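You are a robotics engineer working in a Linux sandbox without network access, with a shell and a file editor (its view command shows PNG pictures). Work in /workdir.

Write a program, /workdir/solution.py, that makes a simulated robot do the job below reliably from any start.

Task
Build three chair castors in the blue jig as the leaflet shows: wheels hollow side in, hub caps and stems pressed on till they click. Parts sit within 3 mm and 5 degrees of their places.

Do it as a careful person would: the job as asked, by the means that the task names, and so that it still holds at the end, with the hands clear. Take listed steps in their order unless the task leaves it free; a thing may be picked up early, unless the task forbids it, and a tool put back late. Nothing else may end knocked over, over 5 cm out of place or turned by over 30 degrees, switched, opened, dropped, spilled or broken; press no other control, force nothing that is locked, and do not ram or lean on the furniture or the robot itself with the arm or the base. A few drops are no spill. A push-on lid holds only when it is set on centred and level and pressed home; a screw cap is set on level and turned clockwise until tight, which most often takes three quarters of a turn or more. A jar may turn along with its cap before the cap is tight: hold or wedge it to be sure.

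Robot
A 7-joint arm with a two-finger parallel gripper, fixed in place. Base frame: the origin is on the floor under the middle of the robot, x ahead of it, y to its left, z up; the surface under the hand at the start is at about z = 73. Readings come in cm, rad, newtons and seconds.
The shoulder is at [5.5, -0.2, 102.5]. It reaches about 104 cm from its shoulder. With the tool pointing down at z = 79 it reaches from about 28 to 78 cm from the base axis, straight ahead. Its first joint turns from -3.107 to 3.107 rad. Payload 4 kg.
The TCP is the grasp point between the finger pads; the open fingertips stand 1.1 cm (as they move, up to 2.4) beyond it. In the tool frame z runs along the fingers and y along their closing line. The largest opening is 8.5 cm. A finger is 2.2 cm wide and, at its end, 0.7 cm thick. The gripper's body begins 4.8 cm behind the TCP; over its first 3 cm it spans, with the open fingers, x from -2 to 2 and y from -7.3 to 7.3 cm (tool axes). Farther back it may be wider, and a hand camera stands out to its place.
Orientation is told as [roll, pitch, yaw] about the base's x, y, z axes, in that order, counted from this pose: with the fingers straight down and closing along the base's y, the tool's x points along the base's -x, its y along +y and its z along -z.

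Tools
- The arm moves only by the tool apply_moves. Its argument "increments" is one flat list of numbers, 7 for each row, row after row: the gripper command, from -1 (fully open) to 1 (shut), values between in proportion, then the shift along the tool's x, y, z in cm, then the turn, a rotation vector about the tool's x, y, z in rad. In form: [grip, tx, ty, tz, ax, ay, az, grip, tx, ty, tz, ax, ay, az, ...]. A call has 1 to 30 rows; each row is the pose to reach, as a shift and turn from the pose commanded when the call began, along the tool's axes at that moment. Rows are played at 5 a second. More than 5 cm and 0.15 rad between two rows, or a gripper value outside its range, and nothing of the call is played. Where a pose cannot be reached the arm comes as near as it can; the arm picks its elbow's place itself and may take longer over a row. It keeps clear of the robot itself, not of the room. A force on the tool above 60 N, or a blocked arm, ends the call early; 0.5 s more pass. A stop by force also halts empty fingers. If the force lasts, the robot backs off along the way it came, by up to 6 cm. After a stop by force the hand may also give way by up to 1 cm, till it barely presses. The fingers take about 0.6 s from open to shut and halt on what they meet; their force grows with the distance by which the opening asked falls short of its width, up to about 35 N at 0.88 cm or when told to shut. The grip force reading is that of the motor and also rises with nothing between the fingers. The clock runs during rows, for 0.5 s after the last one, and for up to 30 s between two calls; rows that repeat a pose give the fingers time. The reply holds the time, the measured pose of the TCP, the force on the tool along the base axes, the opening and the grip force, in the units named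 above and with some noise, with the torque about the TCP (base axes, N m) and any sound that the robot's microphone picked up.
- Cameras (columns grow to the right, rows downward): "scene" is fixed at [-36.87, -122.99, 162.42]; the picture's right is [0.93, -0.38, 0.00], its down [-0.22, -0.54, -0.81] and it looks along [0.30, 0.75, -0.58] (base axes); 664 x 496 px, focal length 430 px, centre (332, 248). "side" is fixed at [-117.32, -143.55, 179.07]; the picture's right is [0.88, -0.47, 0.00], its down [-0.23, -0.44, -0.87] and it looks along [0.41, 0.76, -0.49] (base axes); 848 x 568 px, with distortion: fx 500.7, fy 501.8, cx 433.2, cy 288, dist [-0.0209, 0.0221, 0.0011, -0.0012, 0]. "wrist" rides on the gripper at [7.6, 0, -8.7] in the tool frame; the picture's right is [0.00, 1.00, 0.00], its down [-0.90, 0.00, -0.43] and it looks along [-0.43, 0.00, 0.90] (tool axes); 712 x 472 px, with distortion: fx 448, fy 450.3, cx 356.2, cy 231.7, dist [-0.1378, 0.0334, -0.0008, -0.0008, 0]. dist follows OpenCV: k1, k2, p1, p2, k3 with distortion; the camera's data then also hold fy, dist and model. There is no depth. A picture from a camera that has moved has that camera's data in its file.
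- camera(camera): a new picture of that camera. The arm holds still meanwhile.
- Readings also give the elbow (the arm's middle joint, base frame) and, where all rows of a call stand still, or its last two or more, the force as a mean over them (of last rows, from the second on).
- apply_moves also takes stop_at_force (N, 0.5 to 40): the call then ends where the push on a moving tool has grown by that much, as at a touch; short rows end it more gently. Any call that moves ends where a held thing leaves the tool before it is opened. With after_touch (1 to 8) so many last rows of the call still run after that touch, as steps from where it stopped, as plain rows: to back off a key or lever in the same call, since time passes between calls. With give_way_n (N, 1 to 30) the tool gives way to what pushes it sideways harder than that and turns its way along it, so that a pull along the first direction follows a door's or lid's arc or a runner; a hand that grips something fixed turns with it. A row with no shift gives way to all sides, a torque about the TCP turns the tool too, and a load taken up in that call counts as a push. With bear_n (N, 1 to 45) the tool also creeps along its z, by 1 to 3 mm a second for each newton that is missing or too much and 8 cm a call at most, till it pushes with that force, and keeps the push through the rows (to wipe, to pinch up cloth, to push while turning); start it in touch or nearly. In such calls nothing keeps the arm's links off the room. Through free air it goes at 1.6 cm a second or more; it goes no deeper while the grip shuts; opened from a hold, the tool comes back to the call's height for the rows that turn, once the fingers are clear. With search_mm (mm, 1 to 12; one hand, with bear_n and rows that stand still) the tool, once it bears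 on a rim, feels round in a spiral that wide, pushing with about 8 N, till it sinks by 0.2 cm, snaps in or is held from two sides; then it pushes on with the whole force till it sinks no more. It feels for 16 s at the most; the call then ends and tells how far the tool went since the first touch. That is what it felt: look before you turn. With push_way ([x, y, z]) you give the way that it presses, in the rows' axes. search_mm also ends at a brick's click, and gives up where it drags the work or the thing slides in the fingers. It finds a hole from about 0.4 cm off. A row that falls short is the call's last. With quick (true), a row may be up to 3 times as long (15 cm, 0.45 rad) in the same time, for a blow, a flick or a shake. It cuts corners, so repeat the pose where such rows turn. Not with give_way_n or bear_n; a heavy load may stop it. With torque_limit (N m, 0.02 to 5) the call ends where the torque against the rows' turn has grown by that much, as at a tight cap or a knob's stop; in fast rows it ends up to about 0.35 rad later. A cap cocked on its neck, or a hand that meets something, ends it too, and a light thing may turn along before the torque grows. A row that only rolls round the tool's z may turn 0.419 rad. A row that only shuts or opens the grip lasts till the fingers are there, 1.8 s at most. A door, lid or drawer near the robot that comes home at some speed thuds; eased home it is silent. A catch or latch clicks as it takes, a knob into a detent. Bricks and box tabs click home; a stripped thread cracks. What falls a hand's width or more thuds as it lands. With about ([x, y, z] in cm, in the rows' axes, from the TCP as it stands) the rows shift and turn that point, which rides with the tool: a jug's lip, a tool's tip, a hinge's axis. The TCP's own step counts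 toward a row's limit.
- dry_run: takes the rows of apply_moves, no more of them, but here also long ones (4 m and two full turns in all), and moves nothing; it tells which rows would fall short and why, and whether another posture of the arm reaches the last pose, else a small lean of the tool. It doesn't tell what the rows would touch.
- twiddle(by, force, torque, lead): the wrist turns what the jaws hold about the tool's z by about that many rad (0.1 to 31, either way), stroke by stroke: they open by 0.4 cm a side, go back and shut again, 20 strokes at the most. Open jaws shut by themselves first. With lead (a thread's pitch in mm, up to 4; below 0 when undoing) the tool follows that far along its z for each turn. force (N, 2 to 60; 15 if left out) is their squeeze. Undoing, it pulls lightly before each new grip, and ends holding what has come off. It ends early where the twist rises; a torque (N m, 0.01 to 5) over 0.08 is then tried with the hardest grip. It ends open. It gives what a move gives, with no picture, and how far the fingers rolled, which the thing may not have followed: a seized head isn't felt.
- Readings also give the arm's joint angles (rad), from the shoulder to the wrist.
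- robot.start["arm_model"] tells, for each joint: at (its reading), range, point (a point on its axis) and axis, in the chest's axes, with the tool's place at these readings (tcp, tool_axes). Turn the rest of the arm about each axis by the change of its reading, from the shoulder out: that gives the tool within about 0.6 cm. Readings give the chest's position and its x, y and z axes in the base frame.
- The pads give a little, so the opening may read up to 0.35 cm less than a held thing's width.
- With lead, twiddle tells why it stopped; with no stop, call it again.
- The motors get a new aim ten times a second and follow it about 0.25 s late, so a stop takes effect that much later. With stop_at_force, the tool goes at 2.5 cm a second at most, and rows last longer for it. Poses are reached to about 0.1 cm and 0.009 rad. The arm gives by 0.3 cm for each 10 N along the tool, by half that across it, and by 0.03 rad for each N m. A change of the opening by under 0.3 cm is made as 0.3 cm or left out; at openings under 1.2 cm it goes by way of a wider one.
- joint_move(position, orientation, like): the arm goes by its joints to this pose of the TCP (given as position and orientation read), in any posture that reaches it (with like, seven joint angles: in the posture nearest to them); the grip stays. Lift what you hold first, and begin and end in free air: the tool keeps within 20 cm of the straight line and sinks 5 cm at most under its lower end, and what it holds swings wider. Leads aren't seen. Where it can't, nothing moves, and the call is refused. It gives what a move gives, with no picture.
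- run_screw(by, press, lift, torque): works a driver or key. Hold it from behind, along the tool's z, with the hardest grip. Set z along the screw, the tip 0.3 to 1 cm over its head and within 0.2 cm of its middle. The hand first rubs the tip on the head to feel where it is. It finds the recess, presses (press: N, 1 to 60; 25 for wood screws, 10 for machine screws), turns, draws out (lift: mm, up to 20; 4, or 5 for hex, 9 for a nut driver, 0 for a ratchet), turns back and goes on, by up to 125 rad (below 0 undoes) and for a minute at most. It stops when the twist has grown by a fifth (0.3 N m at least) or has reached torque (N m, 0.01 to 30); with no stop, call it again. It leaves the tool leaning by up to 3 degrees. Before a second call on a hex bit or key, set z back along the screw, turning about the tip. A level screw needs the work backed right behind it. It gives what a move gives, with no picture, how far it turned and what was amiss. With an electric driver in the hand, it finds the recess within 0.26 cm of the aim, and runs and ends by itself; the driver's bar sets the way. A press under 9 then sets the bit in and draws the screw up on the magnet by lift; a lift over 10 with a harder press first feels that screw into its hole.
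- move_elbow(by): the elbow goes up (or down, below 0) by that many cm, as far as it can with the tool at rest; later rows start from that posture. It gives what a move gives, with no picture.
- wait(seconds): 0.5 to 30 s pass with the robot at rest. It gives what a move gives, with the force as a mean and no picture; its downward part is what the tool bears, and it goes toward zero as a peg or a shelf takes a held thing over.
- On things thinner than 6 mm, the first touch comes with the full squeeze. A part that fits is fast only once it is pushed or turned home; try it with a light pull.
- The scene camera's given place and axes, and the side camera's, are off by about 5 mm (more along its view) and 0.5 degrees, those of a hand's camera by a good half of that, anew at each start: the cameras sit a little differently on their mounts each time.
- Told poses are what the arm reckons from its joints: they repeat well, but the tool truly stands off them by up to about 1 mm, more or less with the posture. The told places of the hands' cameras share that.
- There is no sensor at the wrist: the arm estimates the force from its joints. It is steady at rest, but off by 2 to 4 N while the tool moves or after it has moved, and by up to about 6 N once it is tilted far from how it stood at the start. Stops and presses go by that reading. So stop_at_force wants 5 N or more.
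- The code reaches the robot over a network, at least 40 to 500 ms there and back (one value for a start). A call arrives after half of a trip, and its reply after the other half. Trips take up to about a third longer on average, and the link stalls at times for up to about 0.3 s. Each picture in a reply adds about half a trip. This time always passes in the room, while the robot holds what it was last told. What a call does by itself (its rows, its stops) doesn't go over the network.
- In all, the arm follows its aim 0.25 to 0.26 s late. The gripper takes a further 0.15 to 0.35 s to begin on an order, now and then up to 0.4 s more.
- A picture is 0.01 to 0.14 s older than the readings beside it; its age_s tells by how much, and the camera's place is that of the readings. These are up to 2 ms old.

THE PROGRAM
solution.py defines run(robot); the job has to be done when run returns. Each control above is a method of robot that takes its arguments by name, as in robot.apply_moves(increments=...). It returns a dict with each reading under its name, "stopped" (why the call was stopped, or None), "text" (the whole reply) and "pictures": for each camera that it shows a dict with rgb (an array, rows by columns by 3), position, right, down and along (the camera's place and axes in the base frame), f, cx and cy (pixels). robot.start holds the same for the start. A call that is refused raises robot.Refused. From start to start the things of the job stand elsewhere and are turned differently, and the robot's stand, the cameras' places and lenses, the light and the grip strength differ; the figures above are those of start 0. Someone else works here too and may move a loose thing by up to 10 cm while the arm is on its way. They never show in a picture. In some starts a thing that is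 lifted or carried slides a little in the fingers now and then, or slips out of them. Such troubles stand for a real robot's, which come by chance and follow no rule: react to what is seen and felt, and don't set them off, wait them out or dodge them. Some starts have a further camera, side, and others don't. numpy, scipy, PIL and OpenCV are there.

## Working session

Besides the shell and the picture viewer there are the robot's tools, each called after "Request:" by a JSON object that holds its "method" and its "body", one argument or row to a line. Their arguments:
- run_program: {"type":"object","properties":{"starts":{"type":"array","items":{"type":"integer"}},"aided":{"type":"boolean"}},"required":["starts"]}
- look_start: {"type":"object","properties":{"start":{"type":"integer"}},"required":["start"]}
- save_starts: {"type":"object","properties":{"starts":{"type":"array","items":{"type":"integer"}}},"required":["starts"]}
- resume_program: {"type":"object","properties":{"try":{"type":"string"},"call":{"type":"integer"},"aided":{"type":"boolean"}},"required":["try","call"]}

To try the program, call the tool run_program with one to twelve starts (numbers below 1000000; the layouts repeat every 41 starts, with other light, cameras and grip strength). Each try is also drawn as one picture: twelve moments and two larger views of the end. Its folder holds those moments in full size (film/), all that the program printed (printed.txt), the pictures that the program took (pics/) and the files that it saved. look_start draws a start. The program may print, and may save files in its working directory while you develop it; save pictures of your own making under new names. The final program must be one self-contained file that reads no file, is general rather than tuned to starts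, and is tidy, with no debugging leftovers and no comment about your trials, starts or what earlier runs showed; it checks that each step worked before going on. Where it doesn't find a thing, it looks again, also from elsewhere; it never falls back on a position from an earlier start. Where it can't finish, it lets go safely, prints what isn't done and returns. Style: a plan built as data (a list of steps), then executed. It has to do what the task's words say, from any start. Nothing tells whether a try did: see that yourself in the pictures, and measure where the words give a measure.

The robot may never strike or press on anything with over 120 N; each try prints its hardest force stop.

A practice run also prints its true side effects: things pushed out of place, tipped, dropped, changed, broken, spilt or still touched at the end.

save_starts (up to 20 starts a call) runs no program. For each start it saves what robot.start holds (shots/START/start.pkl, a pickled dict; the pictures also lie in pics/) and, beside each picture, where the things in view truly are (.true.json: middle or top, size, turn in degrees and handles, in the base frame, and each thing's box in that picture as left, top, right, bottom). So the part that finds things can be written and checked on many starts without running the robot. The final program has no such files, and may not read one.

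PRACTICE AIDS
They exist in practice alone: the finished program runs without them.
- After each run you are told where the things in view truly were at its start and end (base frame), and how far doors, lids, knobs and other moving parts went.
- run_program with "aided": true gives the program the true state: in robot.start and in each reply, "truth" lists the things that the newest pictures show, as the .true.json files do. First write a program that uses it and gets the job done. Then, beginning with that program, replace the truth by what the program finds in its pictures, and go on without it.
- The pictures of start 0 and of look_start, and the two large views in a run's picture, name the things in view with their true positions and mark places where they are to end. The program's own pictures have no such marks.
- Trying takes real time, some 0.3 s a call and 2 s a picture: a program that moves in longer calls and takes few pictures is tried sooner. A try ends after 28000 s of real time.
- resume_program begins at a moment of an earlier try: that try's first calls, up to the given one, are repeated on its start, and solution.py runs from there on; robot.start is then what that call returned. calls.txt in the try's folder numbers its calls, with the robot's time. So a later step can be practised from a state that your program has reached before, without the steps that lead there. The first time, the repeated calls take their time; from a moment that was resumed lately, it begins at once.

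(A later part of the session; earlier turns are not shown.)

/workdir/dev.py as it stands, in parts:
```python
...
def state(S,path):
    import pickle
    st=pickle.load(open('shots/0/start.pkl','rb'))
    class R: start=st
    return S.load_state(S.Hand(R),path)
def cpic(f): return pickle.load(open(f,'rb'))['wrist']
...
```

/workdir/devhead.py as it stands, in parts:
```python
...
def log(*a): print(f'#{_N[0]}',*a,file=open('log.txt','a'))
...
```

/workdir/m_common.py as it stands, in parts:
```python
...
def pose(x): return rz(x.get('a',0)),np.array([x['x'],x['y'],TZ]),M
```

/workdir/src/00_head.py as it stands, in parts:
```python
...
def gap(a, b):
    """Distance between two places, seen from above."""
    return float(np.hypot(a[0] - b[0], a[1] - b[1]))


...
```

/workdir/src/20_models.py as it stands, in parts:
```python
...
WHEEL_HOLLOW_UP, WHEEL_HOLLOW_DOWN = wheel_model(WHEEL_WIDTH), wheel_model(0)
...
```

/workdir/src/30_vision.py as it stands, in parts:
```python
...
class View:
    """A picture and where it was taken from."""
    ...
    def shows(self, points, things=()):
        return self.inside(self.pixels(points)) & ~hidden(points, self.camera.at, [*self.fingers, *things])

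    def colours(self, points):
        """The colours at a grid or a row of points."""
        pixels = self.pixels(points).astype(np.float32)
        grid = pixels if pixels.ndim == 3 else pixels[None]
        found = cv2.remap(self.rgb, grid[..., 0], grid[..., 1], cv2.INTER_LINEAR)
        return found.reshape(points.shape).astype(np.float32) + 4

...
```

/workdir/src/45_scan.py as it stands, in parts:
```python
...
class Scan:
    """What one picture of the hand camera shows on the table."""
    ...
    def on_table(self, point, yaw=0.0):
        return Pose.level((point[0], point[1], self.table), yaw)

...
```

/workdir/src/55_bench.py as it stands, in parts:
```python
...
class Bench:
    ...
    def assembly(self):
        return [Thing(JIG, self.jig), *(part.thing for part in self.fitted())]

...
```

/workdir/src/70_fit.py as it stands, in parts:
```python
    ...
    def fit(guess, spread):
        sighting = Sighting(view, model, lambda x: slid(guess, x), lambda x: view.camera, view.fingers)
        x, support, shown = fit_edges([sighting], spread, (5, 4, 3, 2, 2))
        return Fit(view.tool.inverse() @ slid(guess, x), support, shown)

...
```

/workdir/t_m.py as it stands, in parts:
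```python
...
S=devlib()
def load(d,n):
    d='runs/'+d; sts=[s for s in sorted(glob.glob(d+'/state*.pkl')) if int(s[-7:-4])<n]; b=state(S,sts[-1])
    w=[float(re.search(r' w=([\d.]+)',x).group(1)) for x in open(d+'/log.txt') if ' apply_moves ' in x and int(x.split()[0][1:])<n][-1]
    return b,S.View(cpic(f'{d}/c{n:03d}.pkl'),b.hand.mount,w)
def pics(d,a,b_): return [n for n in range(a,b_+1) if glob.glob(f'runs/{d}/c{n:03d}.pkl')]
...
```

```bash
cd /workdir; cat src/67_turn* src/70_fit* src/80_plan*
```

```text
# ----------------------------------------------------------------- righting
# A part that lies wrongly is taken with the hand leaning one way and put down
# in a free place with it leaning the other, as often as needed.

MOST_LEAN = np.radians(55)
TURNING_LEANS = np.radians([-45, -30, -15, 0, 15, 30, 45, 55])
PINCH_DEPTHS = ((1.5, 0.0), (0.6, 0.5), (0.35, 1.2))


def pinch_poses(part, pinch, table):
    """Yields the tool poses for a pinch, leaning more or less and reaching more or less deep, each with a cost."""
    point, line = part.pose(pinch.point), part.pose.axes @ pinch.line
    down, fingers = downward(line), finger_points(pinch.width + 2 * FINGER_PLAY)
    for closing, lean in product((line, -line), TURNING_LEANS) if abs(line[2]) < 0.6 else ():
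        axes = np.stack([np.cross(closing, down), closing, down], 1) @ turn((0, lean, 0))
        tool = Pose(point + (0.8 - fingertip(pinch.width)) * axes[:, 2], axes)
        deepest = ((tool(fingers) - point) @ down).max()
        room = deepest - max(0, table + 0.1 - tool(fingers)[:, 2].min()) / -down[2]
        for depth, cost in PINCH_DEPTHS:
            if room > 0.3 and (depth < room or cost == 0):
                yield tool.shifted((min(depth, room) - deepest) * down), cost


def turning_grasp(bench, part):
    """The grasp of a stray that has room and lets it be put down the nearest to upright."""
    room, kind, options = Room(bench), part.kind, []
    for pinch in kind.pinches:
        fingers = finger_points(pinch.width + 2 * FINGER_PLAY)
        for tool, cost in pinch_poses(part, pinch, bench.table):
            tools = [tool, tool.shifted(-RUN_IN * downward(tool.axes[:, 1]))]
            angle = angle_between(-part.pose.axes[:, 2], tool.axes[:, 2])
            cost += min((left + 0.5 * abs(angle - tilt) for tilt, left in kind.restings if abs(angle - tilt) < 0.8), default=9)
            cost += room.strain(tool) + 2 * abs(tool.axes[2, 1])
            if cost < np.inf:
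                cost += 30 * max(0, 0.1 - distances(np.vstack([pose(fingers) for pose in tools]), [part.thing]).min())
                grip = Grip(part.pose.inverse()(tool((0, 0, fingertip(pinch.width)))), None, pinch.width, 0)
                options.append(Option(Grasp(part, grip, tool), cost, tools, open_for(grip), part))
    return room.cheapest(options, f"the fallen {kind.name}")


def settings(held):
    """Yields the tool poses that set a held part down at the origin, each with a cost for what is then left to do."""
    down = -held.pose.axes[:, 2]
    angle, about = angle_between(down, UP), unit(np.cross(down, UP))
    for tilt, left in held.kind.restings:
        if abs(angle - tilt) <= MOST_LEAN:
            tool = hand_down((0, 0, 0), 0, (angle - tilt) * about)
            part = Part(held.kind, tool @ held.pose)
            lowest = min(part.outline[:, 2].min() - 0.03, tool(finger_points(open_for(held.grip)))[:, 2].min() - 0.05)
            yield tool.shifted(-np.array([*part.pose(held.kind.middle)[:2], lowest])), left


def free_places(room):
    """Yields places among those where the parts were laid out, the freest first, each with the room round it."""
    bench = room.bench
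    spots = np.array([spot for spot in bench.area.points[::2, ::2].reshape(-1, 3) if bench.beyond_layout(spot) < -0.5])
    free = np.minimum(distances(spots + 0.5 * UP, bench.things()), bench.area.read(room.clutter[0], spots))
    free = np.minimum(free, [4 - bench.beyond_layout(spot) for spot in spots])
    while len(spots):
        yield spots[free.argmax()], free.max()
        apart = np.linalg.norm(spots - spots[free.argmax()], axis=1) > 4
        spots, free = spots[apart], free[apart]


def put_aside(bench):
    """Sets the held part down in a free place, as upright as the hand can."""
    hand, held, room, options = bench.hand, bench.hand.held, Room(bench), []
    hand.move(lifted(bench, hand.pose, CARRY_HEIGHT + 3), pace=1.5)
    hand.check_hold()
    for (setting, left), (spot, free), yaw in product(settings(held), islice(free_places(room), 14), ALL_ROUND[::2]):
        tools = [Pose.level(spot, yaw) @ setting]
        cost = left + room.strain(tools[0]) + 0.3 * max(0, 7 - free) ** 2 + 0.02 * gap(spot, hand.pose.at)
        axis = (tools[0] @ held.pose).axes[:, 2]
        if axis[2] < 0.5:
            tools.append(hand_down(spot + 2.5 * UP, bearing(axis), (0, MOST_LEAN, 0)))
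            cost += min(room.strain(tools[1]) - 1.5, 3)
        options.append(Option(tools[0], cost, tools, open_for(held.grip)))
    tool = room.cheapest(options, "a free place")
    log("aside", bench.jig.inverse()(tool.at), round(np.degrees(PI - tool.lean)), round(np.degrees((tool @ held.pose).lean)))
    hand.travel(tool.shifted(CARRY_HEIGHT * UP), tool.at[2] + CARRY_HEIGHT + 2)
    hand.feel((tool.shifted(UP), 0.8), (tool, 0.2))
    bench.last_place = tool.at
    hand.let_go()
    hand.move(hand.pose.shifted(-4 * hand.pose.axes[:, 2]), pace=0.8)
    hand.move(lifted(bench, hand.pose, CARRY_HEIGHT + 1))


def turn_over(bench, part):
    grasp = turning_grasp(bench, part)
    log("turn", grasp.grip.width, round(np.degrees(PI - grasp.tool.lean)), round(grasp.tool.axes[2, 1], 2))
    bench.hand.aim_fingers(open_for(grasp.grip))
    go_to(bench, lifted(bench, grasp.tool, CARRY_HEIGHT + 2))
    take(bench, grasp)
    put_aside(bench)
# ----------------------------------------------------------------- fitting

HOVER = 0.7
ENTRY_TRIES = [(0.0, 0.0)] * 2 + [(radius * np.cos(angle), radius * np.sin(angle))
                                  for radius in (0.12, 0.24) for angle in np.arange(6) * PI / 3]
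CRADLE_DEPTH = 0.86
MOST_PUSH = 32.0
ON_BLOCK = Grip((*BLOCK[:2], BODY_WIDTH), None, 0.0, 0)
ON_CAP = Grip((0, 0, CAP_HEIGHT), None, 0.0, 0)
ROUND_BLOCK = Grip((-4.7, SOCKET[1], BODY_WIDTH + 0.2), None, 4.0, 0)


def locate_held(view, held):
    """The held part's pose in the tool's axes: where it was, unless it is seen to have slid down or aside."""
    model, before = held.kind.model, view.tool @ held.pose
    pads = Pose.level(before(held.grip.tips) + 0.5 * UP, heading(view.tool))
    spin = 0.05 * (held.kind is CASTOR_BODY)

    def slid(pose, x):
        return pads @ NO_MOUNT_ERROR.nudged(x) @ pads.inverse() @ pose

    def fit(guess, spread):
        sighting = Sighting(view, model, lambda x: slid(guess, x), lambda x: view.camera, view.fingers)
        x, support, shown = fit_edges([sighting], spread, (5, 4, 3, 2, 2))
        return Fit(view.tool.inverse() @ slid(guess, x), support, shown)

    firm = fit(before, (0.05, 0.05, 0.02, 0.003, 0.005, spin))
    tilts = [slid(before, np.array([0, 0, 0, 0, tilt, 0])) for tilt in np.arange(-0.4, 0.41, 0.05)]
    slides = [(np.outer(np.arange(-0.2, 1.3, 0.05), -UP), (0.02, 0.05, 0.3, 0.01, 0.1, spin)),
              (np.outer(np.arange(-1, 1.01, 0.04), pads.axes[:, 0]), (0.3, 0.05, 0.02, 0.01, 0.1, spin))]
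    slides = [fit(search([view], model, tilts, shifts)[0], spread) for shifts, spread in slides]
    loose = max(slides, key=lambda fit: fit.support)
    log("held", *[f"{f.pose(held.grip.tips) - held.pose(held.grip.tips)} {Rotation.from_matrix(f.pose.axes @ held.pose.axes.T).as_rotvec()} {f.support:.2f} |" for f in (firm, loose)])
    return loose if loose.support > firm.support + 0.1 else firm


def draw_back(bench):
    """Draws a held stem straight out of the socket that it is in."""
    hand = bench.hand
    if hand.held and hand.held.kind is CASTOR_STEM:
        collar = bench.jig.inverse()(hand.pose(hand.held.pose.at)) - CASTOR_STEM.seat
        if collar[0] > -STEM_PIN - 0.3 and any(np.hypot(collar[1] - y, collar[2]) < 0.5 for y in STATIONS):
            hand.move(hand.pose.shifted(-(collar[0] + STEM_PIN + HOVER) * bench.jig.axes[:, 0]), pace=0.4)


class Fitting:
    """A held part on the way to its seat."""

    def __init__(self, bench, step):
        self.bench, self.hand, self.step = bench, bench.hand, step
        self.kind, self.seat = step.kind, step.seat(bench.jig)
        self.way = bench.jig.axes @ step.kind.way
        room, held = Room(bench), self.hand.held
        self.tool = room.cheapest(room.deliveries(step, held.grip, held.pose), "the seat")

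    def short_by(self, distance):
        return self.tool.shifted(-distance * self.way)

    def left(self):
        return float((self.tool.at - self.hand.pose.at) @ self.way)

    def bring(self):
        height = self.tool.at[2] + self.bench.table + CARRY_HEIGHT - self.seat.at[2]
        draw_back(self.bench)
        self.hand.travel(self.short_by(self.kind.entry + HOVER), height)

    def aim(self):
        """Measures the part in the hand and the jig in one picture, and the tool's pose at the seat from them."""
        view = self.hand.look()
        fit = locate_held(view, self.hand.held)
        jig = locate([view], JIG, self.bench.jig, (0.1, 0.1, 0.03, 0, 0, 0.002),
                     in_front=[Thing(self.kind.model, view.tool @ fit.pose), *self.bench.assembly()[1:]])
        log("jig", jig.pose.at - self.bench.jig.at, round(jig.support, 2), round(jig.shown, 2))
        if fit.support < 0.35:
            self.hand.open_to(0)
            self.hand.check_hold()
            raise Mishap(f"the {self.kind.name} cannot be made out in the hand")
        self.hand.held, self.seat = self.hand.held._replace(pose=fit.pose), self.step.seat(jig.pose)
        upright = self.seat @ fit.pose.inverse()
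        spin = wrap(heading(self.tool) - heading(upright)) if self.kind.round else 0.0
        self.tool = self.seat @ Pose.level((0, 0, 0), spin) @ fit.pose.inverse()

    def enter(self):
        """Starts the part on its mate, trying round the aim where it meets the rim."""
        hand, entry = self.hand, self.kind.entry
        hand.heard = ""
        across = np.cross(self.way, self.seat.axes[:, 1]), self.seat.axes[:, 1]
        for count, offset in enumerate(ENTRY_TRIES):
            if count < 2:
                self.aim()
                aimed = self.tool
            self.tool = aimed.shifted(np.dot(offset, across))
            hand.feel((self.short_by(entry + 0.3), 0.4), (self.short_by(max(entry - 0.7, -0.2)), 0.12))
            log("enter", count, hand.reply["stopped"] is not None, hand.pose.at - self.short_by(entry).at, hand.force)
            if self.left() < entry - 0.28:
                return
            hand.move(self.short_by(entry + HOVER))
        raise Mishap(f"the {self.kind.name} does not go on")

    def lower(self, to):
        """Goes on until the part is that far from its seat, or touches."""
        if self.left() > to + 0.15:
            self.hand.feel((self.short_by(min(to + 0.7, self.left())), 0.4), (self.short_by(to), 0.12))
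        log("lower", self.hand.pose.at - self.tool.at, self.hand.force)

    def press_home(self, least):
        """Pushes harder and harder until it has clicked and the force is at least that, then takes the load off."""
        self.lower(0.1)
        hand, start, rest, pushed = self.hand, self.hand.pose.at, self.hand.force, 0.0
        while self.left() > -0.6 and pushed < 3 and (rest - hand.force) @ self.way < (least if hand.clicked else MOST_PUSH):
            hand.move(hand.pose.shifted(0.2 * self.way))
            pushed += 0.2
        log("press", round(pushed / 0.2), hand.heard, hand.pose.at - self.tool.at, hand.force)
        hand.move(hand.pose.shifted(min(0, (hand.pose.at - start) @ self.way - pushed) * self.way))
        if not hand.clicked:
            raise Mishap(f"the {self.kind.name} did not click")

    def rise(self):
        self.hand.move(lifted(self.bench, self.hand.pose, CARRY_HEIGHT + 0.5))

    def let_go(self):
        self.bench.last_place = self.seat.at
        self.hand.let_go()
        self.rise()

    def go_over(self, grip, yaws=(0, PI)):
        """Goes with an empty hand to above a place on the part, and makes the pose down there the aim."""
        room, hand = Room(self.bench), self.hand
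        tools = [self.seat @ tool_on(grip, yaw, lean) for yaw in yaws for lean in LEANS]
        options = [Option(tool, room.strain(tool) + 0.3 * abs(hand.twist(tool) - hand.twist(self.tool)), [], grip.width)
                   for tool in tools]
        self.tool = room.cheapest(options, f"the {self.kind.name}")
        hand.aim_fingers(grip.width)
        above = lifted(self.bench, self.tool, CARRY_HEIGHT + 0.5)
        hand.travel(self.short_by(min(2.0, above.at[2] - self.tool.at[2])), above.at[2])

    def block_is_down(self):
        """Feels how high the top of the block is."""
        self.go_over(ON_BLOCK)
        self.hand.feel((self.short_by(1.2), 0.4), (self.short_by(-0.25), 0.15))
        height = self.left()
        log("block", round(height, 2), self.hand.force)
        self.rise()
        return height < CRADLE_DEPTH / 2

    def sweep_block(self, by):
        """Slides a block that lies on the cradle's wall to and fro, so that it drops in."""
        self.go_over(ROUND_BLOCK)
        tool, swing = self.tool, ((ROUND_BLOCK.width - BODY_WIDTH) / 2 + by) * self.seat.axes[:, 1]
        self.hand.feel((tool, 0.3), (tool.shifted(swing), 0.15), (tool.shifted(-swing), 0.15), (tool, 0.6))
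        self.rise()


def set_down(fitting):
    fitting.enter()
    fitting.lower(-0.3)
    fitting.let_go()


def set_in_cradle(fitting):
    fitting.enter()
    fitting.lower(CRADLE_DEPTH - 0.15)
    fitting.let_go()
    for by in (0.2, 0.35, 0.5):
        if fitting.block_is_down():
            return
        fitting.sweep_block(by)
    if not fitting.block_is_down():
        raise Mishap("the body does not drop into its cradle")


def press_on(fitting):
    """The push that snaps a cap on would slide it in the grip, so the shut fingertips give it from above."""
    fitting.enter()
    fitting.hand.move(fitting.short_by(0.3))
    fitting.let_go()
    fitting.go_over(ON_CAP, ALL_ROUND)
    fitting.press_home(least=18)
    fitting.hand.aim_fingers(open_for(HUB_CAP.grips[0]))
    fitting.rise()


def push_in(fitting):
    fitting.enter()
    fitting.press_home(least=3)
    fitting.let_go()


def shows_seated(bench, step, view):
    seat, way = step.seat(bench.jig), bench.jig.axes @ step.kind.way
    others = [Thing(JIG, bench.jig.shifted(-0.1 * UP)),
              *(Thing(other.kind.model, other.seat(bench.jig)) for other in bench.built if other != step)]
    spread = (0.1, 0.1, 0.2, 0.03, 0.03, 0.05 * (not step.kind.round))
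    fit = max((locate([view], step.kind.model, seat.shifted(-back * way), spread, in_front=others)
               for back in (0, 0.4, 0.8)), key=lambda fit: fit.support)
    off = seat.inverse() @ fit.pose
    log("after", off.at, turn_between(np.eye(3), off.axes), round(fit.support, 2), round(fit.shown, 2))
    return fit.support > 0.45 and np.linalg.norm(off.at) < 0.35 and off.lean < 0.1


def is_seated(bench, step):
    """Whether the step's part is seen in its seat, from where the hand is or else from two other sides."""
    hand = bench.hand
    if shows_seated(bench, step, hand.look()):
        return True
    hand.aim_fingers(FULL_OPENING)
    for pose in Room(bench).viewpoints(step.seat(bench.jig).at, 19, 2):
        go_to(bench, pose)
        if shows_seated(bench, step, hand.look()):
            return True
    return False
# -------------------------------------------------------------------- plan

LEAFLET = [(AXLE_PIN, set_down), (LOWER_WHEEL, set_down), (CASTOR_BODY, set_in_cradle),
           (UPPER_WHEEL, set_down), (HUB_CAP, press_on), (CASTOR_STEM, push_in)]
PLAN = [Step(kind, station, action) for kind, action in LEAFLET for station in range(len(STATIONS))]
TRIES = 8


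def recheck_axles(bench, place):
    """Takes back the steps whose bare axles something near a place has knocked out."""
    last_place = bench.last_place
    for step in list(bench.built):
        bare = all(other is step or other.station != step.station for other in bench.built)
        if bare and gap(place, step.seat(bench.jig).at) < 15 and not is_seated(bench, step):
            bench.built.remove(step)
    bench.last_place = last_place


def gather(bench, plan):
    """Sees to it that the parts still wanted are known, that the next one stands ready, and that none lies at the jig."""
    for _ in range(14):
        wanted = [step.kind for step in plan if step not in bench.built]
        short = [kind for kind in KINDS if len(bench.all_of(kind)) < wanted.count(kind)]
        awkward = [part for part in bench.loose if part.stray and (
            part.kind is wanted[0] and not bench.ready(part.kind) or distances(part.outline, bench.assembly()).min() < 1)]
        if short:
            if not hunt(bench, short[0]):
                raise Lost(short[0])
        elif awkward:
            turn_over(bench, awkward[0])
            recheck_axles(bench, awkward[0].pose.at)
        else:
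            return
    raise Mishap("a fallen part does not stay upright")


def carry_out(bench, step):
    take(bench, approach(bench, step))
    fitting = Fitting(bench, step)
    fitting.bring()
    step.action(fitting)
    if not is_seated(bench, step):
        raise Mishap(f"the {step.kind.name} is not in its place")
    bench.built.append(step)


def free_hand(bench):
    hand = bench.hand
    draw_back(bench)
    hand.move(hand.pose.shifted(max(0, bench.table + CARRY_HEIGHT + 6 - hand.pose.at[2]) * UP), pace=1.0)
    hand.check_hold()
    if hand.held:
        put_aside(bench)


def attempt(bench, what, action, *details):
    """Runs an action and tells whether it went without a mishap."""
    try:
        action(bench, *details)
    except (Mishap, bench.hand.robot.Refused) as mishap:
        print(f"At the {what}: {mishap}.")
        log("MISHAP", mishap)
        if isinstance(mishap, Slip):
            bench.last_place = bench.hand.pose.at
        elif not isinstance(mishap, Gone):
            bench.failed += bench.chosen
        return False
    return True


def regain(bench, step):
    if not (any(attempt(bench, step, free_hand) for _ in range(3))
            and any(attempt(bench, step, recheck_axles, bench.last_place) for _ in range(3))):
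        raise Unfinished("the hand cannot be freed")


def advance(bench, plan):
    gather(bench, plan)
    carry_out(bench, next(step for step in plan if step not in bench.built))


def without(plan, step):
    """The plan less a step and those that build on it."""
    earlier = KINDS[:KINDS.index(step.kind)]
    return [other for other in plan if other.station != step.station or other.kind in earlier]


def execute(bench, plan):
    """Does the steps in their order. A castor that lacks a part, or for which a step keeps failing, is left."""
    mishaps = Counter()
    while steps := [step for step in plan if step not in bench.built]:
        try:
            if attempt(bench, steps[0], advance, plan):
                continue
        except Lost as lost:
            print(f"One {lost.kind.name} cannot be found.")
            plan = without(plan, [step for step in steps if step.kind is lost.kind][-1])
            continue
        regain(bench, steps[0])
        mishaps[steps[0]] += 1
        if mishaps[steps[0]] >= TRIES:
            plan = without(plan, steps[0])


def withdraw(hand):
    """Lets go of what is still held, after lowering it until it rests, and lifts the hand clear."""
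    with suppress(Mishap, hand.robot.Refused):
        if hand.held:
            hand.feel((hand.pose.shifted((TABLE_GUESS - hand.pose.at[2]) * UP), 0.4))
            hand.let_go()
    with suppress(hand.robot.Refused):
        hand.move(hand.within_reach(hand.pose.shifted(max(0, TABLE_GUESS + 22 - hand.pose.at[2]) * UP)))


def run(robot):
    hand, built = Hand(robot), []
    try:
        bench = Bench(hand)
        built = bench.built
        execute(bench, PLAN)
    except (Unfinished, Mishap, robot.Refused) as reason:
        print(f"Stopping: {reason}.")
    withdraw(hand)
    left = [str(step) for step in PLAN if step not in built]
    print("Not done: " + ", ".join(left) + "." if left else "All three castors are built.")
```

```bash
cd /workdir; cat devhead.py e5.py e10.py d1.py; echo ------; cat e11.py d2.py; echo -----; cat lg.sh ms.sh t_m.py t_ex.py t_sh.py ed.py; ls; ls runs | tail -5
```

```text
# ---- development hooks
import pickle as _pk, time as _time, sys as _sys, base64 as _b64, zlib as _zl
np.set_printoptions(precision=3,suppress=True,linewidth=170)
_N=[0]
class Spy:
    def __init__(s,r): s.r=r; s.start=r.start; s.Refused=r.Refused
    def __getattr__(s,k):
        f=getattr(s.r,k)
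        def g(**kw):
            out=f(**kw); _N[0]+=1
            if k=='camera': _pk.dump(out['pictures'],open(f'c{_N[0]:03d}.pkl','wb'))
            elif k=='dry_run': pass
            else:
                extra={a:b for a,b in out.items() if a not in ('stopped','text','time','position','orientation','wrist_force','mean force','wrist_torque','gripper_width','grasp_force','joint angles','elbow',"joints allow a turn about the tool's z of",'chest position','chest axes','pictures')}
                open('log.txt','a').write(f"#{_N[0]} {k} t={out['time']} { {a:b for a,b in kw.items() if a!='increments'} } p={out['position']} o={out['orientation']} f={out['wrist_force']} w={out['gripper_width']} g={out['grasp_force']} q={np.round(out['joint angles'],1).tolist()} {(out['stopped'] or '')[:45]} {extra or ''}\n")
                if (out['stopped'] and 'by as much as was asked' not in out['text']) or (extra and extra!={'heard':'snap'}): open('log.txt','a').write('   TEXT '+' | '.join(l for l in out['text'].splitlines() if l.split(':')[0] not in ('time','position','orientation','wrist_force','wrist_torque','gripper_width','grasp_force','joint angles','elbow','chest position','chest axes',"joints allow a turn about the tool's z of"))+'\n')
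            return out
        return g
def log(*a): print(f'#{_N[0]}',*a,file=open('log.txt','a'))
def plain(o):
    if isinstance(o,Pose): return ('Pose',o.at,o.axes)
    if isinstance(o,Part): return ('Part',o.kind.name,plain(o.pose),o.support,o.stray)
    if isinstance(o,Step): return ('Step',o.kind.name,o.station)
    if isinstance(o,Map): return ('Map',o.middle,o.half,o.cell)
    if isinstance(o,list): return [plain(x) for x in o]
    return o
def unplain(o):
    if isinstance(o,tuple) and o and isinstance(o[0],str):
        if o[0]=='Pose': return Pose(o[1],o[2])
        if o[0]=='Part': return Part({k.name:k for k in KINDS}[o[1]],unplain(o[2]),*o[3:])
        if o[0]=='Step': return next(s for s in PLAN if (s.kind.name,s.station)==o[1:])
        if o[0]=='Map': return Map(*o[1:])
    if isinstance(o,list): return [unplain(x) for x in o]
    return o
def save_state(b,name=None):
    d={k:plain(v) for k,v in b.__dict__.items() if k!='hand'}; d['_mount']=plain(b.hand.mount); d['_open']=b.hand.opening_asked; d['_N']=_N[0]
    _pk.dump(d,open(f'state{name or "%03d"%_N[0]}.pkl','wb'))
def load_state(hand,path):
    d=_pk.load(open(path,'rb')); b=Bench.__new__(Bench); b.hand=hand
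    hand.mount=unplain(d.pop('_mount')); hand.opening_asked=d.pop('_open') if '_open' in d else (1-d.pop('_grip'))*FULL_OPENING/2; _N[0]=d.pop('_N')
    b.__dict__.update({k:unplain(v) for k,v in d.items()})
    if 'layout' not in d:
        import glob,os
        l=[unplain(x) for x in _pk.load(open(sorted(glob.glob(os.path.dirname(path)+'/state*.pkl'))[0],'rb'))['loose']]
        b.failed_grasps=[]; b.last_place=b.jig.at; b.layout=np.array([b.jig.at,*(p.pose.at for p in l)],np.float32)[:,:2]
    b.__dict__.setdefault('failed',[]); b.chosen=[]
    b.layout=cv2.convexHull(np.ascontiguousarray(b.layout))
    return b
_carry=carry_out
def carry_out(b,step):
    save_state(b); _carry(b,step)
_regain=regain
def regain(b,step):
    save_state(b); _regain(b,step)
_run=run
def run(robot):
    t=_time.process_time(); _run(Spy(robot)); print('cpu',round(_time.process_time()-t))
# full plan with slips injected along the carry: SLIPS maps the number of a carry to the share of its way
_bring=Fitting.bring; _COUNT=[0]
def bring(self):
    hand=self.hand; key=(self.kind.name,self.step.station)
    if key not in SLIPS: return _bring(self)
    share=SLIPS.pop(key); _play=hand.play
    def play(poses,**o):
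        hand.play=_play
        n=max(3,int(share*len(poses))); _play(poses[:n-1],**o)
        hand.aim_fingers(hand.opening+1.5); held=hand.held; hand.held=None; _play(poses[n-1:n+2]); 
        log('forced slip',key,self.bench.jig.inverse()(hand.pose.at))
        raise Slip('forced slip')
    hand.play=play; _bring(self)
Fitting.bring=bring
_run0=run
def run(robot):
    global SLIPS
    rng=np.random.default_rng(int(abs(sum(robot.start['joint angles']))*1000)+SEED)
    SLIPS={(k.name,int(rng.integers(3))):float(rng.uniform(.25,.95)) for k in KINDS}
    _run0(robot)
SEED=0
------
# resume from a saved state: STATE is set by d2.py
_carry=carry_out
def carry_out(b,step):
    save_state(b); _carry(b,step)
_regain=regain
def regain(b,step):
    save_state(b); _regain(b,step)
def run(robot):
    t=_time.process_time(); robot=Spy(robot); hand=Hand(robot); b=load_state(hand,STATE); save_state(b)
    plan=globals().get('SUBPLAN',PLAN)
    try:
        if globals().get('REGAIN'): regain(b,plan[0])
        execute(b,plan)
    except (Unfinished,Mishap) as e: print('Stopping',e)
    withdraw(hand); print('left',[str(s) for s in plan if s not in b.built],'cpu',round(_time.process_time()-t))
STATE='/workdir/runs/025_start59/state198.pkl'; SUBPLAN=PLAN[:15]
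-----
#!/bin/bash
# lg.sh start [pattern] : short log of the newest try of a start
d=$(ls -d /workdir/runs/*_start$1 | tail -1); echo $d; grep -v ' apply_moves ' $d/log.txt | grep -E "${2:-.}" | sed -E 's/ +/ /g; s/array//g; s/([ \[-])0\./\1./g' | cut -c1-190
#!/bin/bash
# ms.sh start [run]: the mishap story of a try
d=$(ls -d /workdir/runs/${2:-*}_start$1 | tail -1); echo $d; grep -v ' apply_moves \| move_elbow \|TEXT' $d/log.txt | awk '{if($2=="MISHAP"&&!k)print p; k=0; if($2~/^(MISHAP|found|turn|aside|forced)$/||t>0){print;k=1}; if($2=="turn")t=3; if($2=="MISHAP"||$2=="aside")t=0; t--; p=$0}' | sed -E 's/ +/ /g; s/array//g; s/np.float64//g; s/([ \[\(-])0\./\1./g' | cut -c1-150
from dev import *
import sys,re
S=devlib()
def load(d,n):
    d='runs/'+d; sts=[s for s in sorted(glob.glob(d+'/state*.pkl')) if int(s[-7:-4])<n]; b=state(S,sts[-1])
    w=[float(re.search(r' w=([\d.]+)',x).group(1)) for x in open(d+'/log.txt') if ' apply_moves ' in x and int(x.split()[0][1:])<n][-1]
    return b,S.View(cpic(f'{d}/c{n:03d}.pkl'),b.hand.mount,w)
def pics(d,a,b_): return [n for n in range(a,b_+1) if glob.glob(f'runs/{d}/c{n:03d}.pkl')]
def masks(sc,size=430):
    im=(255*np.clip(sc.view.colours(sc.area.points)[...,::-1]/230,0,1)**.7).astype(np.uint8).copy(); im[~sc.shown]//=3
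    m=np.zeros_like(im); m[sc.is_bare]=90; m[sc.is_other]=(0,0,200); m[sc.is_grey]=(255,255,255); m[sc.is_green]=(0,255,0); m[sc.is_wood]=(0,90,150)
    return [cv2.resize(x[::-1],(size,size),interpolation=cv2.INTER_AREA) for x in (im,m)]
if __name__=='__main__':
    ims=[];lab=[]
    for a in sys.argv[1:]:
        d,n=a.split(':'); n=pics(d,int(n),int(n)+9)[0]; b,v=load(d,n); sc=S.Scan(v,b.table,b.table_colour,b.assembly())
        ims+=masks(sc,360); lab+=[f'{d}:{n}','']
        S.GOOD_SUPPORT=0.2; print(d,n,b.table_colour,[(p.kind.name,round(p.support,2)) for p in sc.parts([p for p in b.loose if S.gap(p.pose.at,v.tool.at)<3])])
    mont.mont(ims,'v/a.png',4,1,labels=lab)
# replay the examines of a run offline: t_ex.py run[:call,call] ...
from t_m import *
import time
K={k.name:k for k in S.KINDS}
def replay(d,n,kind,spot):
    ns=pics(d,max(1,n-14),n)[-3:]; b=load(d,ns[0])[0]; views=[load(d,k)[1] for k in ns]
    spot=b.jig(spot); b.loose=[p for p in b.loose if S.gap(p.pose.at,spot)>2.5 or p.kind is not kind]
    it=iter(views); b.hand.look=lambda:next(it); S.go_to=lambda *a:None; vp=S.Room.viewpoints; S.Room.viewpoints=lambda *a:[0]*3
    out=[]; S.log=lambda *a:out.append(a); p=S.examine(b,kind,spot); S.Room.viewpoints=vp; return b,views,p,out
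def examines(a):
    d,*only=a.split(':')
    for l in open(f'runs/{d}/log.txt'):
        m=re.match(r'#(\d+) examine (.*?) \[(.*)\] (\d)',l)
        if m and (m.group(1) in only[0].split(',') if only else m.group(4)!='0'): yield d,int(m.group(1)),K[m.group(2)],np.array(m.group(3).split(),float)
if __name__=='__main__':
  ims=[];lab=[]
  for a in sys.argv[1:]:
    for d,n,kind,spot in examines(a):
        t=time.time(); b,views,p,out=replay(d,n,kind,spot); s=f'{d} {n} {kind.name} {out[0][-1]} -> {out[-1][2:] if len(out)>1 else None} {time.time()-t:.0f}s'
        if p:
            ims.append(draw(S,views[1],[p.thing],maxw=260,pad=25)); lab.append(f'{d[4:]} {n} {p.support:.2f}')
            b.loose.append(p); t=time.time(); out.clear()
            try: g=S.turning_grasp(b,p); s+=f' | w{g.grip.width} lean {np.degrees(S.PI-g.tool.lean):.0f} side {g.tool.axes[2,1]:.2f} cost {out[-1][-1]} {time.time()-t:.0f}s'
            except S.Mishap as e: s+=str(e)
        print(re.sub(r'\s+',' ',s.replace('array','').replace('np.float64','')),flush=True)
  if ims: mont.mont(ims,'v/a.png',6,1,labels=lab)
from t_m import *
ims=[];lab=[]
for a in sys.argv[3:]:
    d,r=a.split(':'); lo,hi=map(int,(r+'-'+r).split('-')[:2])
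    for n in pics(d,lo,hi):
        im=cpic(f'runs/{d}/c{n:03d}.pkl')['rgb']; ims.append((255*np.clip(im[...,::-1]/230.,0,1)**.7).astype(np.uint8)); lab.append(f'{d}:{n}')
mont.mont(ims,'v/a.png',int(sys.argv[1]),float(sys.argv[2]),labels=lab)
def sub(p,*pairs):
    s=open(p).read()
    for a,b in pairs:
        assert s.count(a)==1,(p,a,s.count(a)); s=s.replace(a,b)
    open(p,'w').write(s)
def between(p,a,b,new):
    s=open(p).read(); i=s.index(a); j=s.index(b,i) if b else len(s); open(p,'w').write(s[:i]+new+s[j:])
base.py
build.py
c0.py
cal.pkl
close.pkl
d1.py
d2.py
dev.py
devhead.py
e1.py
e10.py
e11.py
e2.py
e3.py
e4.py
e5.py
e6.py
e7.py
e8.py
e9.py
ed.py
fit.py
geo.py
gr.pkl
jig.pkl
lg.sh
m_common.py
m_fing.py
m_jig.py
m_parts.py
m_parts2.py
mont.py
ms.sh
pics
probe.py
runs
samples.pkl
shots
solution.py
src
src_old1
src_old2
src_old3
st.pkl
start0
t_b.py
t_c.py
t_cal.py
t_cl.py
t_col.py
t_ex.py
t_g.py
t_geo.py
t_gr.py
t_hand.py
t_hs.py
t_hs2.py
t_jig.py
t_m.py
t_map.py
t_ov.py
t_ring.py
t_ring2.py
t_scan.py
t_set.py
t_sh.py
t_sl.py
t_st.py
t_st2.py
t_st3.py
t_sv.py
t_sv2.py
t_v.py
t_w.py
t_w2.py
t_w3.py
t_web.py
v
028_start13
028_start15
028_start2
028_start4
028_start9
```

```bash
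cd /workdir; cat dev.py t_ring2.py; ls runs | tr '\n' ' '; du -sh runs; ./ms.sh 9 028 | head -40
```

```text
import glob,pickle,numpy as np,cv2,mont
def lib(upto='99'):
    g={}; src=''.join(open(f).read() for f in sorted(glob.glob('src/*.py')) if f[4:6]<=upto); 
    import types,sys; m=types.ModuleType('sol'); sys.modules['sol']=m; exec(compile(src,'sol','exec'),m.__dict__); return m
def pic(f): return pickle.load(open(f,'rb'))['pictures']['wrist']
def draw(S,v,things,maxw=600,pad=25,focus=None,extra=()):
    uvs=[]
    for k,(model,pose) in enumerate(things):
        s=S.Sighting(v,model,lambda x:pose,lambda x:v.camera,[*v.fingers,*extra,*[t for j,t in enumerate(things) if j!=k]])
        uvs.append(S.visible_edges(s,None)[1])
    f=np.vstack(uvs if focus is None else [uvs[i] for i in focus]) if uvs else np.zeros((0,2))
    if len(f)==0 or pad>500: lo,hi=np.array([0,0]),np.array([712,472])
    else: lo=np.maximum(f.min(0)-pad,0).astype(int); hi=np.minimum(f.max(0)+pad,[712,472]).astype(int)
    sc=min(maxw/(hi[0]-lo[0]),maxw*0.8/(hi[1]-lo[1]))
    im=(255*np.clip(v.rgb[lo[1]:hi[1],lo[0]:hi[0],::-1]/230.,0,1)**0.65).astype(np.uint8)
    im=cv2.resize(im,None,fx=sc,fy=sc,interpolation=cv2.INTER_CUBIC)
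    for k,uv in enumerate(uvs):
        for q in np.round((uv-lo+.5)*sc-.5).astype(int):
            if 0<=q[0]<im.shape[1] and 0<=q[1]<im.shape[0]: im[q[1]:q[1]+2,q[0]:q[0]+1]=[(0,0,255),(0,255,255),(255,0,255),(255,255,0)][k%4]
    return im
np.set_printoptions(precision=3,suppress=True,linewidth=170)
def devlib():
    S=lib(); exec(open('devhead.py').read(),S.__dict__); return S
class FakeHand: pass
def state(S,path):
    import pickle
    st=pickle.load(open('shots/0/start.pkl','rb'))
    class R: start=st
    return S.load_state(S.Hand(R),path)
def cpic(f): return pickle.load(open(f,'rb'))['wrist']
def topdown(S,b,views,half=44,cell=0.16):
    g=np.arange(-half,half,cell); X,Y=np.meshgrid(g[::-1],g[::-1][int(8/cell):-int(20/cell)]+5,indexing='xy')
    P=b.jig(np.stack([Y,X,0*X-0.7],-1)); im=np.zeros(P.shape,np.float32); best=np.full(P.shape[:2],9.)
    for v in views:
        d=v.camera.at-P; ang=np.arccos(d[...,2]/np.linalg.norm(d,axis=2)); ok=v.shows(P.reshape(-1,3)).reshape(P.shape[:2])&(ang<best)
        im[ok]=v.colours(P)[ok]; best[ok]=ang[ok]
    im=(255*np.clip(im[...,::-1]/230,0,1)**.7).astype(np.uint8).copy()
    def px(p):
        q=b.jig.inverse()(p); return int((X[0,0]-q[1])/cell),int((Y[0,0]-q[0])/cell)
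    return im,P,px
def sheet(d,nums,cols=3,scale=0.75,crop=None,out='v/a.png',gamma=.65):
    ims=[]
    for n in nums:
        im=cpic(f'runs/{d}/c{n:03d}.pkl')['rgb']; im=(255*np.clip(im[...,::-1]/230.,0,1)**gamma).astype(np.uint8)
        ims.append(im if crop is None else im[crop[1]:crop[3],crop[0]:crop[2]])
    mont.mont(ims,out,cols,scale,labels=list(nums))
from dev import *
S=devlib()
samples=pickle.load(open('samples.pkl','rb'))
ims=[]
for name,rs,zs in [('hub cap',(.8,1.4),(-.2,1.3)),('lower wheel',(2.0,3.0),(-.2,2.0)),('upper wheel',(2.0,3.0),(-.2,2.0)),('axle',(.1,1.4),(-.2,.8)),('axle',(.1,.6),(5.4,6.3)),('body',(2.1,2.7),(.2,1.9))]:
    R=np.arange(*rs,.01); Z=np.arange(*zs,.02); acc=np.zeros((len(Z),len(R)))
    for d,n,w,st,k,at,ax,sup in samples:
        if k!=name: continue
        b=state(S,st); v=S.View(cpic(f'{d}/c{n:03d}.pkl'),b.hand.mount,w); P=S.Pose(at,ax)
        a=np.arange(72)*np.pi/36; U=np.stack([np.cos(a),np.sin(a),0*a],1); T=np.stack([-np.sin(a),np.cos(a),0*a],1)
        pts=R[None,:,None,None]*U+Z[:,None,None,None]*S.UP
        px=v.pixels(P(pts)); t=v.pixels(P(pts+.01*T))-px; nn=t[...,::-1]*[-1,1]; nn/=np.linalg.norm(nn,axis=-1,keepdims=True)
        def samp(q): q=q.astype(np.float32).reshape(len(Z),-1,2); return cv2.remap(v.tones,q[...,0],q[...,1],cv2.INTER_CUBIC)
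        g=np.linalg.norm(samp(px+.5*nn)-samp(px-.5*nn),axis=2).reshape(len(Z),len(R),-1)
        acc+=(g/(g+12)).mean(2)
    from scipy.ndimage import maximum_filter
    pk=np.argwhere(acc==maximum_filter(acc,7)); pk=sorted(pk,key=lambda p:-acc[tuple(p)])[:6]
    print(name,[(round(R[p[1]],2),round(Z[p[0]],2),round(acc[tuple(p)]/acc.max(),2)) for p in pk])
    im=((acc-acc.min())/np.ptp(acc)*255).astype(np.uint8)[::-1]
    ims.append(cv2.applyColorMap(cv2.resize(im,(260,420)),cv2.COLORMAP_VIRIDIS))
mont.mont(ims,'v/a.png',6,1)
001_start0 003_start0 004_start0 005_start0 005_start1 005_start10 005_start13 005_start15 005_start17 005_start19 005_start2 005_start4 005_start6 005_start7 005_start8 006_start0 007_start0 007_start1 007_start11 007_start12 007_start14 007_start16 007_start18 007_start2 007_start3 007_start5 007_start7 007_start9 008_start0 009_start0 009_start7 010_start0 010_start7 011_start7 012_start0 013_start0 014_start1 014_start2 014_start3 014_start4 015_start4 016_start4 017_start1 017_start3 017_start5 017_start6 017_start8 017_start9 018_start0 019_start0 020_start2 020_start8 021_start2 021_start8 022_start10 022_start13 022_start15 022_start9 023_start1 023_start10 023_start17 023_start3 023_start6 023_start9 024_start41 024_start43 024_start45 024_start48 024_start52 024_start53 024_start54 024_start55 024_start56 024_start57 024_start59 024_start60 025_start42 025_start44 025_start47 025_start52 025_start53 025_start55 025_start59 025_start9 026_start59 027_start59 028_start10 028_start13 028_start15 028_start2 028_start4 028_start9 10G	runs
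/workdir/runs/028_start9
#60 forced slip ('axle', 2) [.67 8.381 8.191]
#60 MISHAP forced slip
#75 found axle (([-1.338, 3.773, .284]), 0, (1.23), .77)
#75 turn .8 0 -.0
#79 down [ .022 .018 -.016] .88 .97 [.018 .103 .025]
#80 shut .8 [.089 .029 .041]
#81 aside [13.513 11.222 4.084] 0 0
#102 found axle (([13.477, 11.415, -.943]), 0, (.0), .72)
#129 above lower wheel of castor 2 5.5 0 []
#129 MISHAP the lower wheel is not where it was seen
#143 found lower wheel (([15.455, 21.692, -.361]), 2, (-.09), .68)
#146 above lower wheel of castor 2 5.5 0 []
#146 MISHAP the lower wheel is not where it was seen
#162 found lower wheel (([15.446, 21.709, -.355]), 2, (-.09), .69)
#165 above lower wheel of castor 2 5.5 0 []
#165 MISHAP the lower wheel is not where it was seen
#181 found lower wheel (([15.466, 21.702, -.374]), 1, (-.1), .68)
#184 above lower wheel of castor 2 5.5 0 []
#184 MISHAP the lower wheel is not where it was seen
#200 found lower wheel (([15.467, 21.715, -.361]), 2, (-.09), .74)
#203 above lower wheel of castor 2 5.5 0 []
#203 MISHAP the lower wheel is not where it was seen
#219 found lower wheel (([15.398, 21.706, -.265]), 2, (.01), .67)
#222 above lower wheel of castor 2 5.5 0 []
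#222 MISHAP the lower wheel is not where it was seen
#238 found lower wheel (([15.472, 21.683, -.362]), 2, (-.09), .72)
#241 above lower wheel of castor 2 5.5 0 []
#241 MISHAP the lower wheel is not where it was seen
#257 found lower wheel (([15.464, 21.703, -.359]), 2, (-.09), .73)
#260 above lower wheel of castor 2 5.5 0 []
#260 MISHAP the lower wheel is not where it was seen
#269 forced slip ('lower wheel', 2) [.373 8.339 9.201]
#269 MISHAP forced slip
#287 found lower wheel (([-3.849, 17.133, -.357]), 179, (-.06), .67)
#287 turn 5.5 45 -.01
#292 down [-.237 .069 .07 ] .58 1.0 [-.155 .025 .094]
#293 shut 5.47 [-.063 -.001 .086]
#294 aside [13.134 9.99 2.477] 45 90
#320 found lower wheel (([12.21 , 11.644, 1.474]), 91, (-.04), .67)
```

```bash
cd /workdir; cat > t_hol.py <<'E'
# wheel discrimination over all wheel sightings in close looks and surveys
from t_m import *
rows=[]
for d in sorted(x[5:] for x in glob.glob('runs/02[3458]_*')):
    L=[l for l in open(f'runs/{d}/log.txt')]
    sts=sorted(glob.glob(f'runs/{d}/state*.pkl')); b0=state(S,sts[0]); n0=int(sts[0][-7:-4])
    ns=[int(l.split()[0][1:]) for l in L if re.match(r'#\d+ above (lower|upper) wheel',l)]
    for n in pics(d,2,n0)[5:]+ns:
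        if n>999: continue
        if n>n0: b,v=load(d,n)
        else: b=b0; v=S.View(cpic(f'runs/{d}/c{n:03d}.pkl'),b.hand.mount,8.52)
        sc=S.Scan(v,b.table,b.table_colour,b.assembly())
        for p in b.loose:
            if 'wheel' not in p.kind.name or p.stray or not v.shows(p.pose.at[None])[0]: continue
            if n>n0 and S.gap(p.pose.at,v.tool.at)>4: continue
            f=[sc.fit(k.model,[sc.on_table(p.pose.at)],0.8,S.ON_TABLE) for k in (S.LOWER_WHEEL,S.UPPER_WHEEL)]
            if f[0].shown<.75 or max(f[0].support,f[1].support)<.4: continue
            r1=sc.fit(S.WHEEL_HOLLOW_UP[1:2],[f[0].pose],0,(.03,.03,0,0,0,0))
            r2=sc.fit(S.WHEEL_HOLLOW_UP[1:2],[f[0].pose],0,(.06,.06,.15,0,0,0))
            ring=lambda r:f[0].pose([(r*np.cos(a),r*np.sin(a),S.WHEEL_WIDTH) for a in np.arange(0,6.28,.1)])
            tone=lambda r:np.log(v.colours(ring(r)).mean(1))
            dk=np.median(tone(2.46)-tone(2.05)); dk2=np.median(np.abs(tone(2.46)-tone(2.05)))
            rows.append((d,n,n>n0,p.kind.name,f[0].support,f[1].support,r1.support,r2.support,dk,dk2))
pickle.dump(rows,open('hol.pkl','wb'))
for close in (0,1):
  for k in ('lower wheel','upper wheel'):
    A=np.array([r[4:] for r in rows if r[3]==k and r[2]==close]); print(close,k,len(A)); print(np.percentile(A,[0,1,5,50,95,99,100],axis=0).T.round(2))
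E
timeout 560 python t_hol.py
```

```text
0 lower wheel 211
[[ 0.41  0.45  0.51  0.87  0.96  0.97  0.98]
 [ 0.28  0.34  0.41  0.53  0.86  0.88  0.91]
 [ 0.31  0.4   0.51  1.    1.    1.    1.  ]
 [ 0.35  0.37  0.53  1.    1.    1.    1.  ]
 [-0.27 -0.22 -0.09  1.27  1.47  1.65  1.81]
 [ 0.18  0.34  0.41  1.27  1.47  1.65  1.81]]
0 upper wheel 193
[[ 0.26  0.27  0.4   0.58  0.63  0.65  0.67]
 [ 0.44  0.65  0.71  0.85  0.94  0.95  0.97]
 [ 0.    0.    0.    0.    0.02  0.24  0.39]
 [ 0.    0.    0.    0.2   0.3   0.33  0.38]
 [-0.04 -0.03 -0.01  0.    0.01  0.01  0.01]
 [ 0.01  0.01  0.01  0.02  0.04  0.06  0.06]]
1 lower wheel 144
[[0.49 0.53 0.6  0.82 0.9  0.92 0.94]
 [0.31 0.33 0.38 0.73 0.83 0.86 0.86]
 [0.53 0.53 0.55 1.   1.   1.   1.  ]
 [1.   1.   1.   1.   1.   1.   1.  ]
 [0.77 0.81 0.94 1.26 1.52 1.56 1.64]
 [0.77 0.81 0.94 1.26 1.52 1.56 1.64]]
1 upper wheel 118
[[ 0.34  0.37  0.45  0.6   0.65  0.65  0.66]
 [ 0.56  0.58  0.66  0.82  0.88  0.9   0.9 ]
 [ 0.    0.    0.    0.    0.02  0.03  0.05]
 [ 0.    0.    0.    0.    0.02  0.04  0.05]
 [-0.03 -0.02 -0.02 -0.01  0.01  0.02  0.02]
 [ 0.01  0.01  0.01  0.02  0.04  0.06  0.07]]
```

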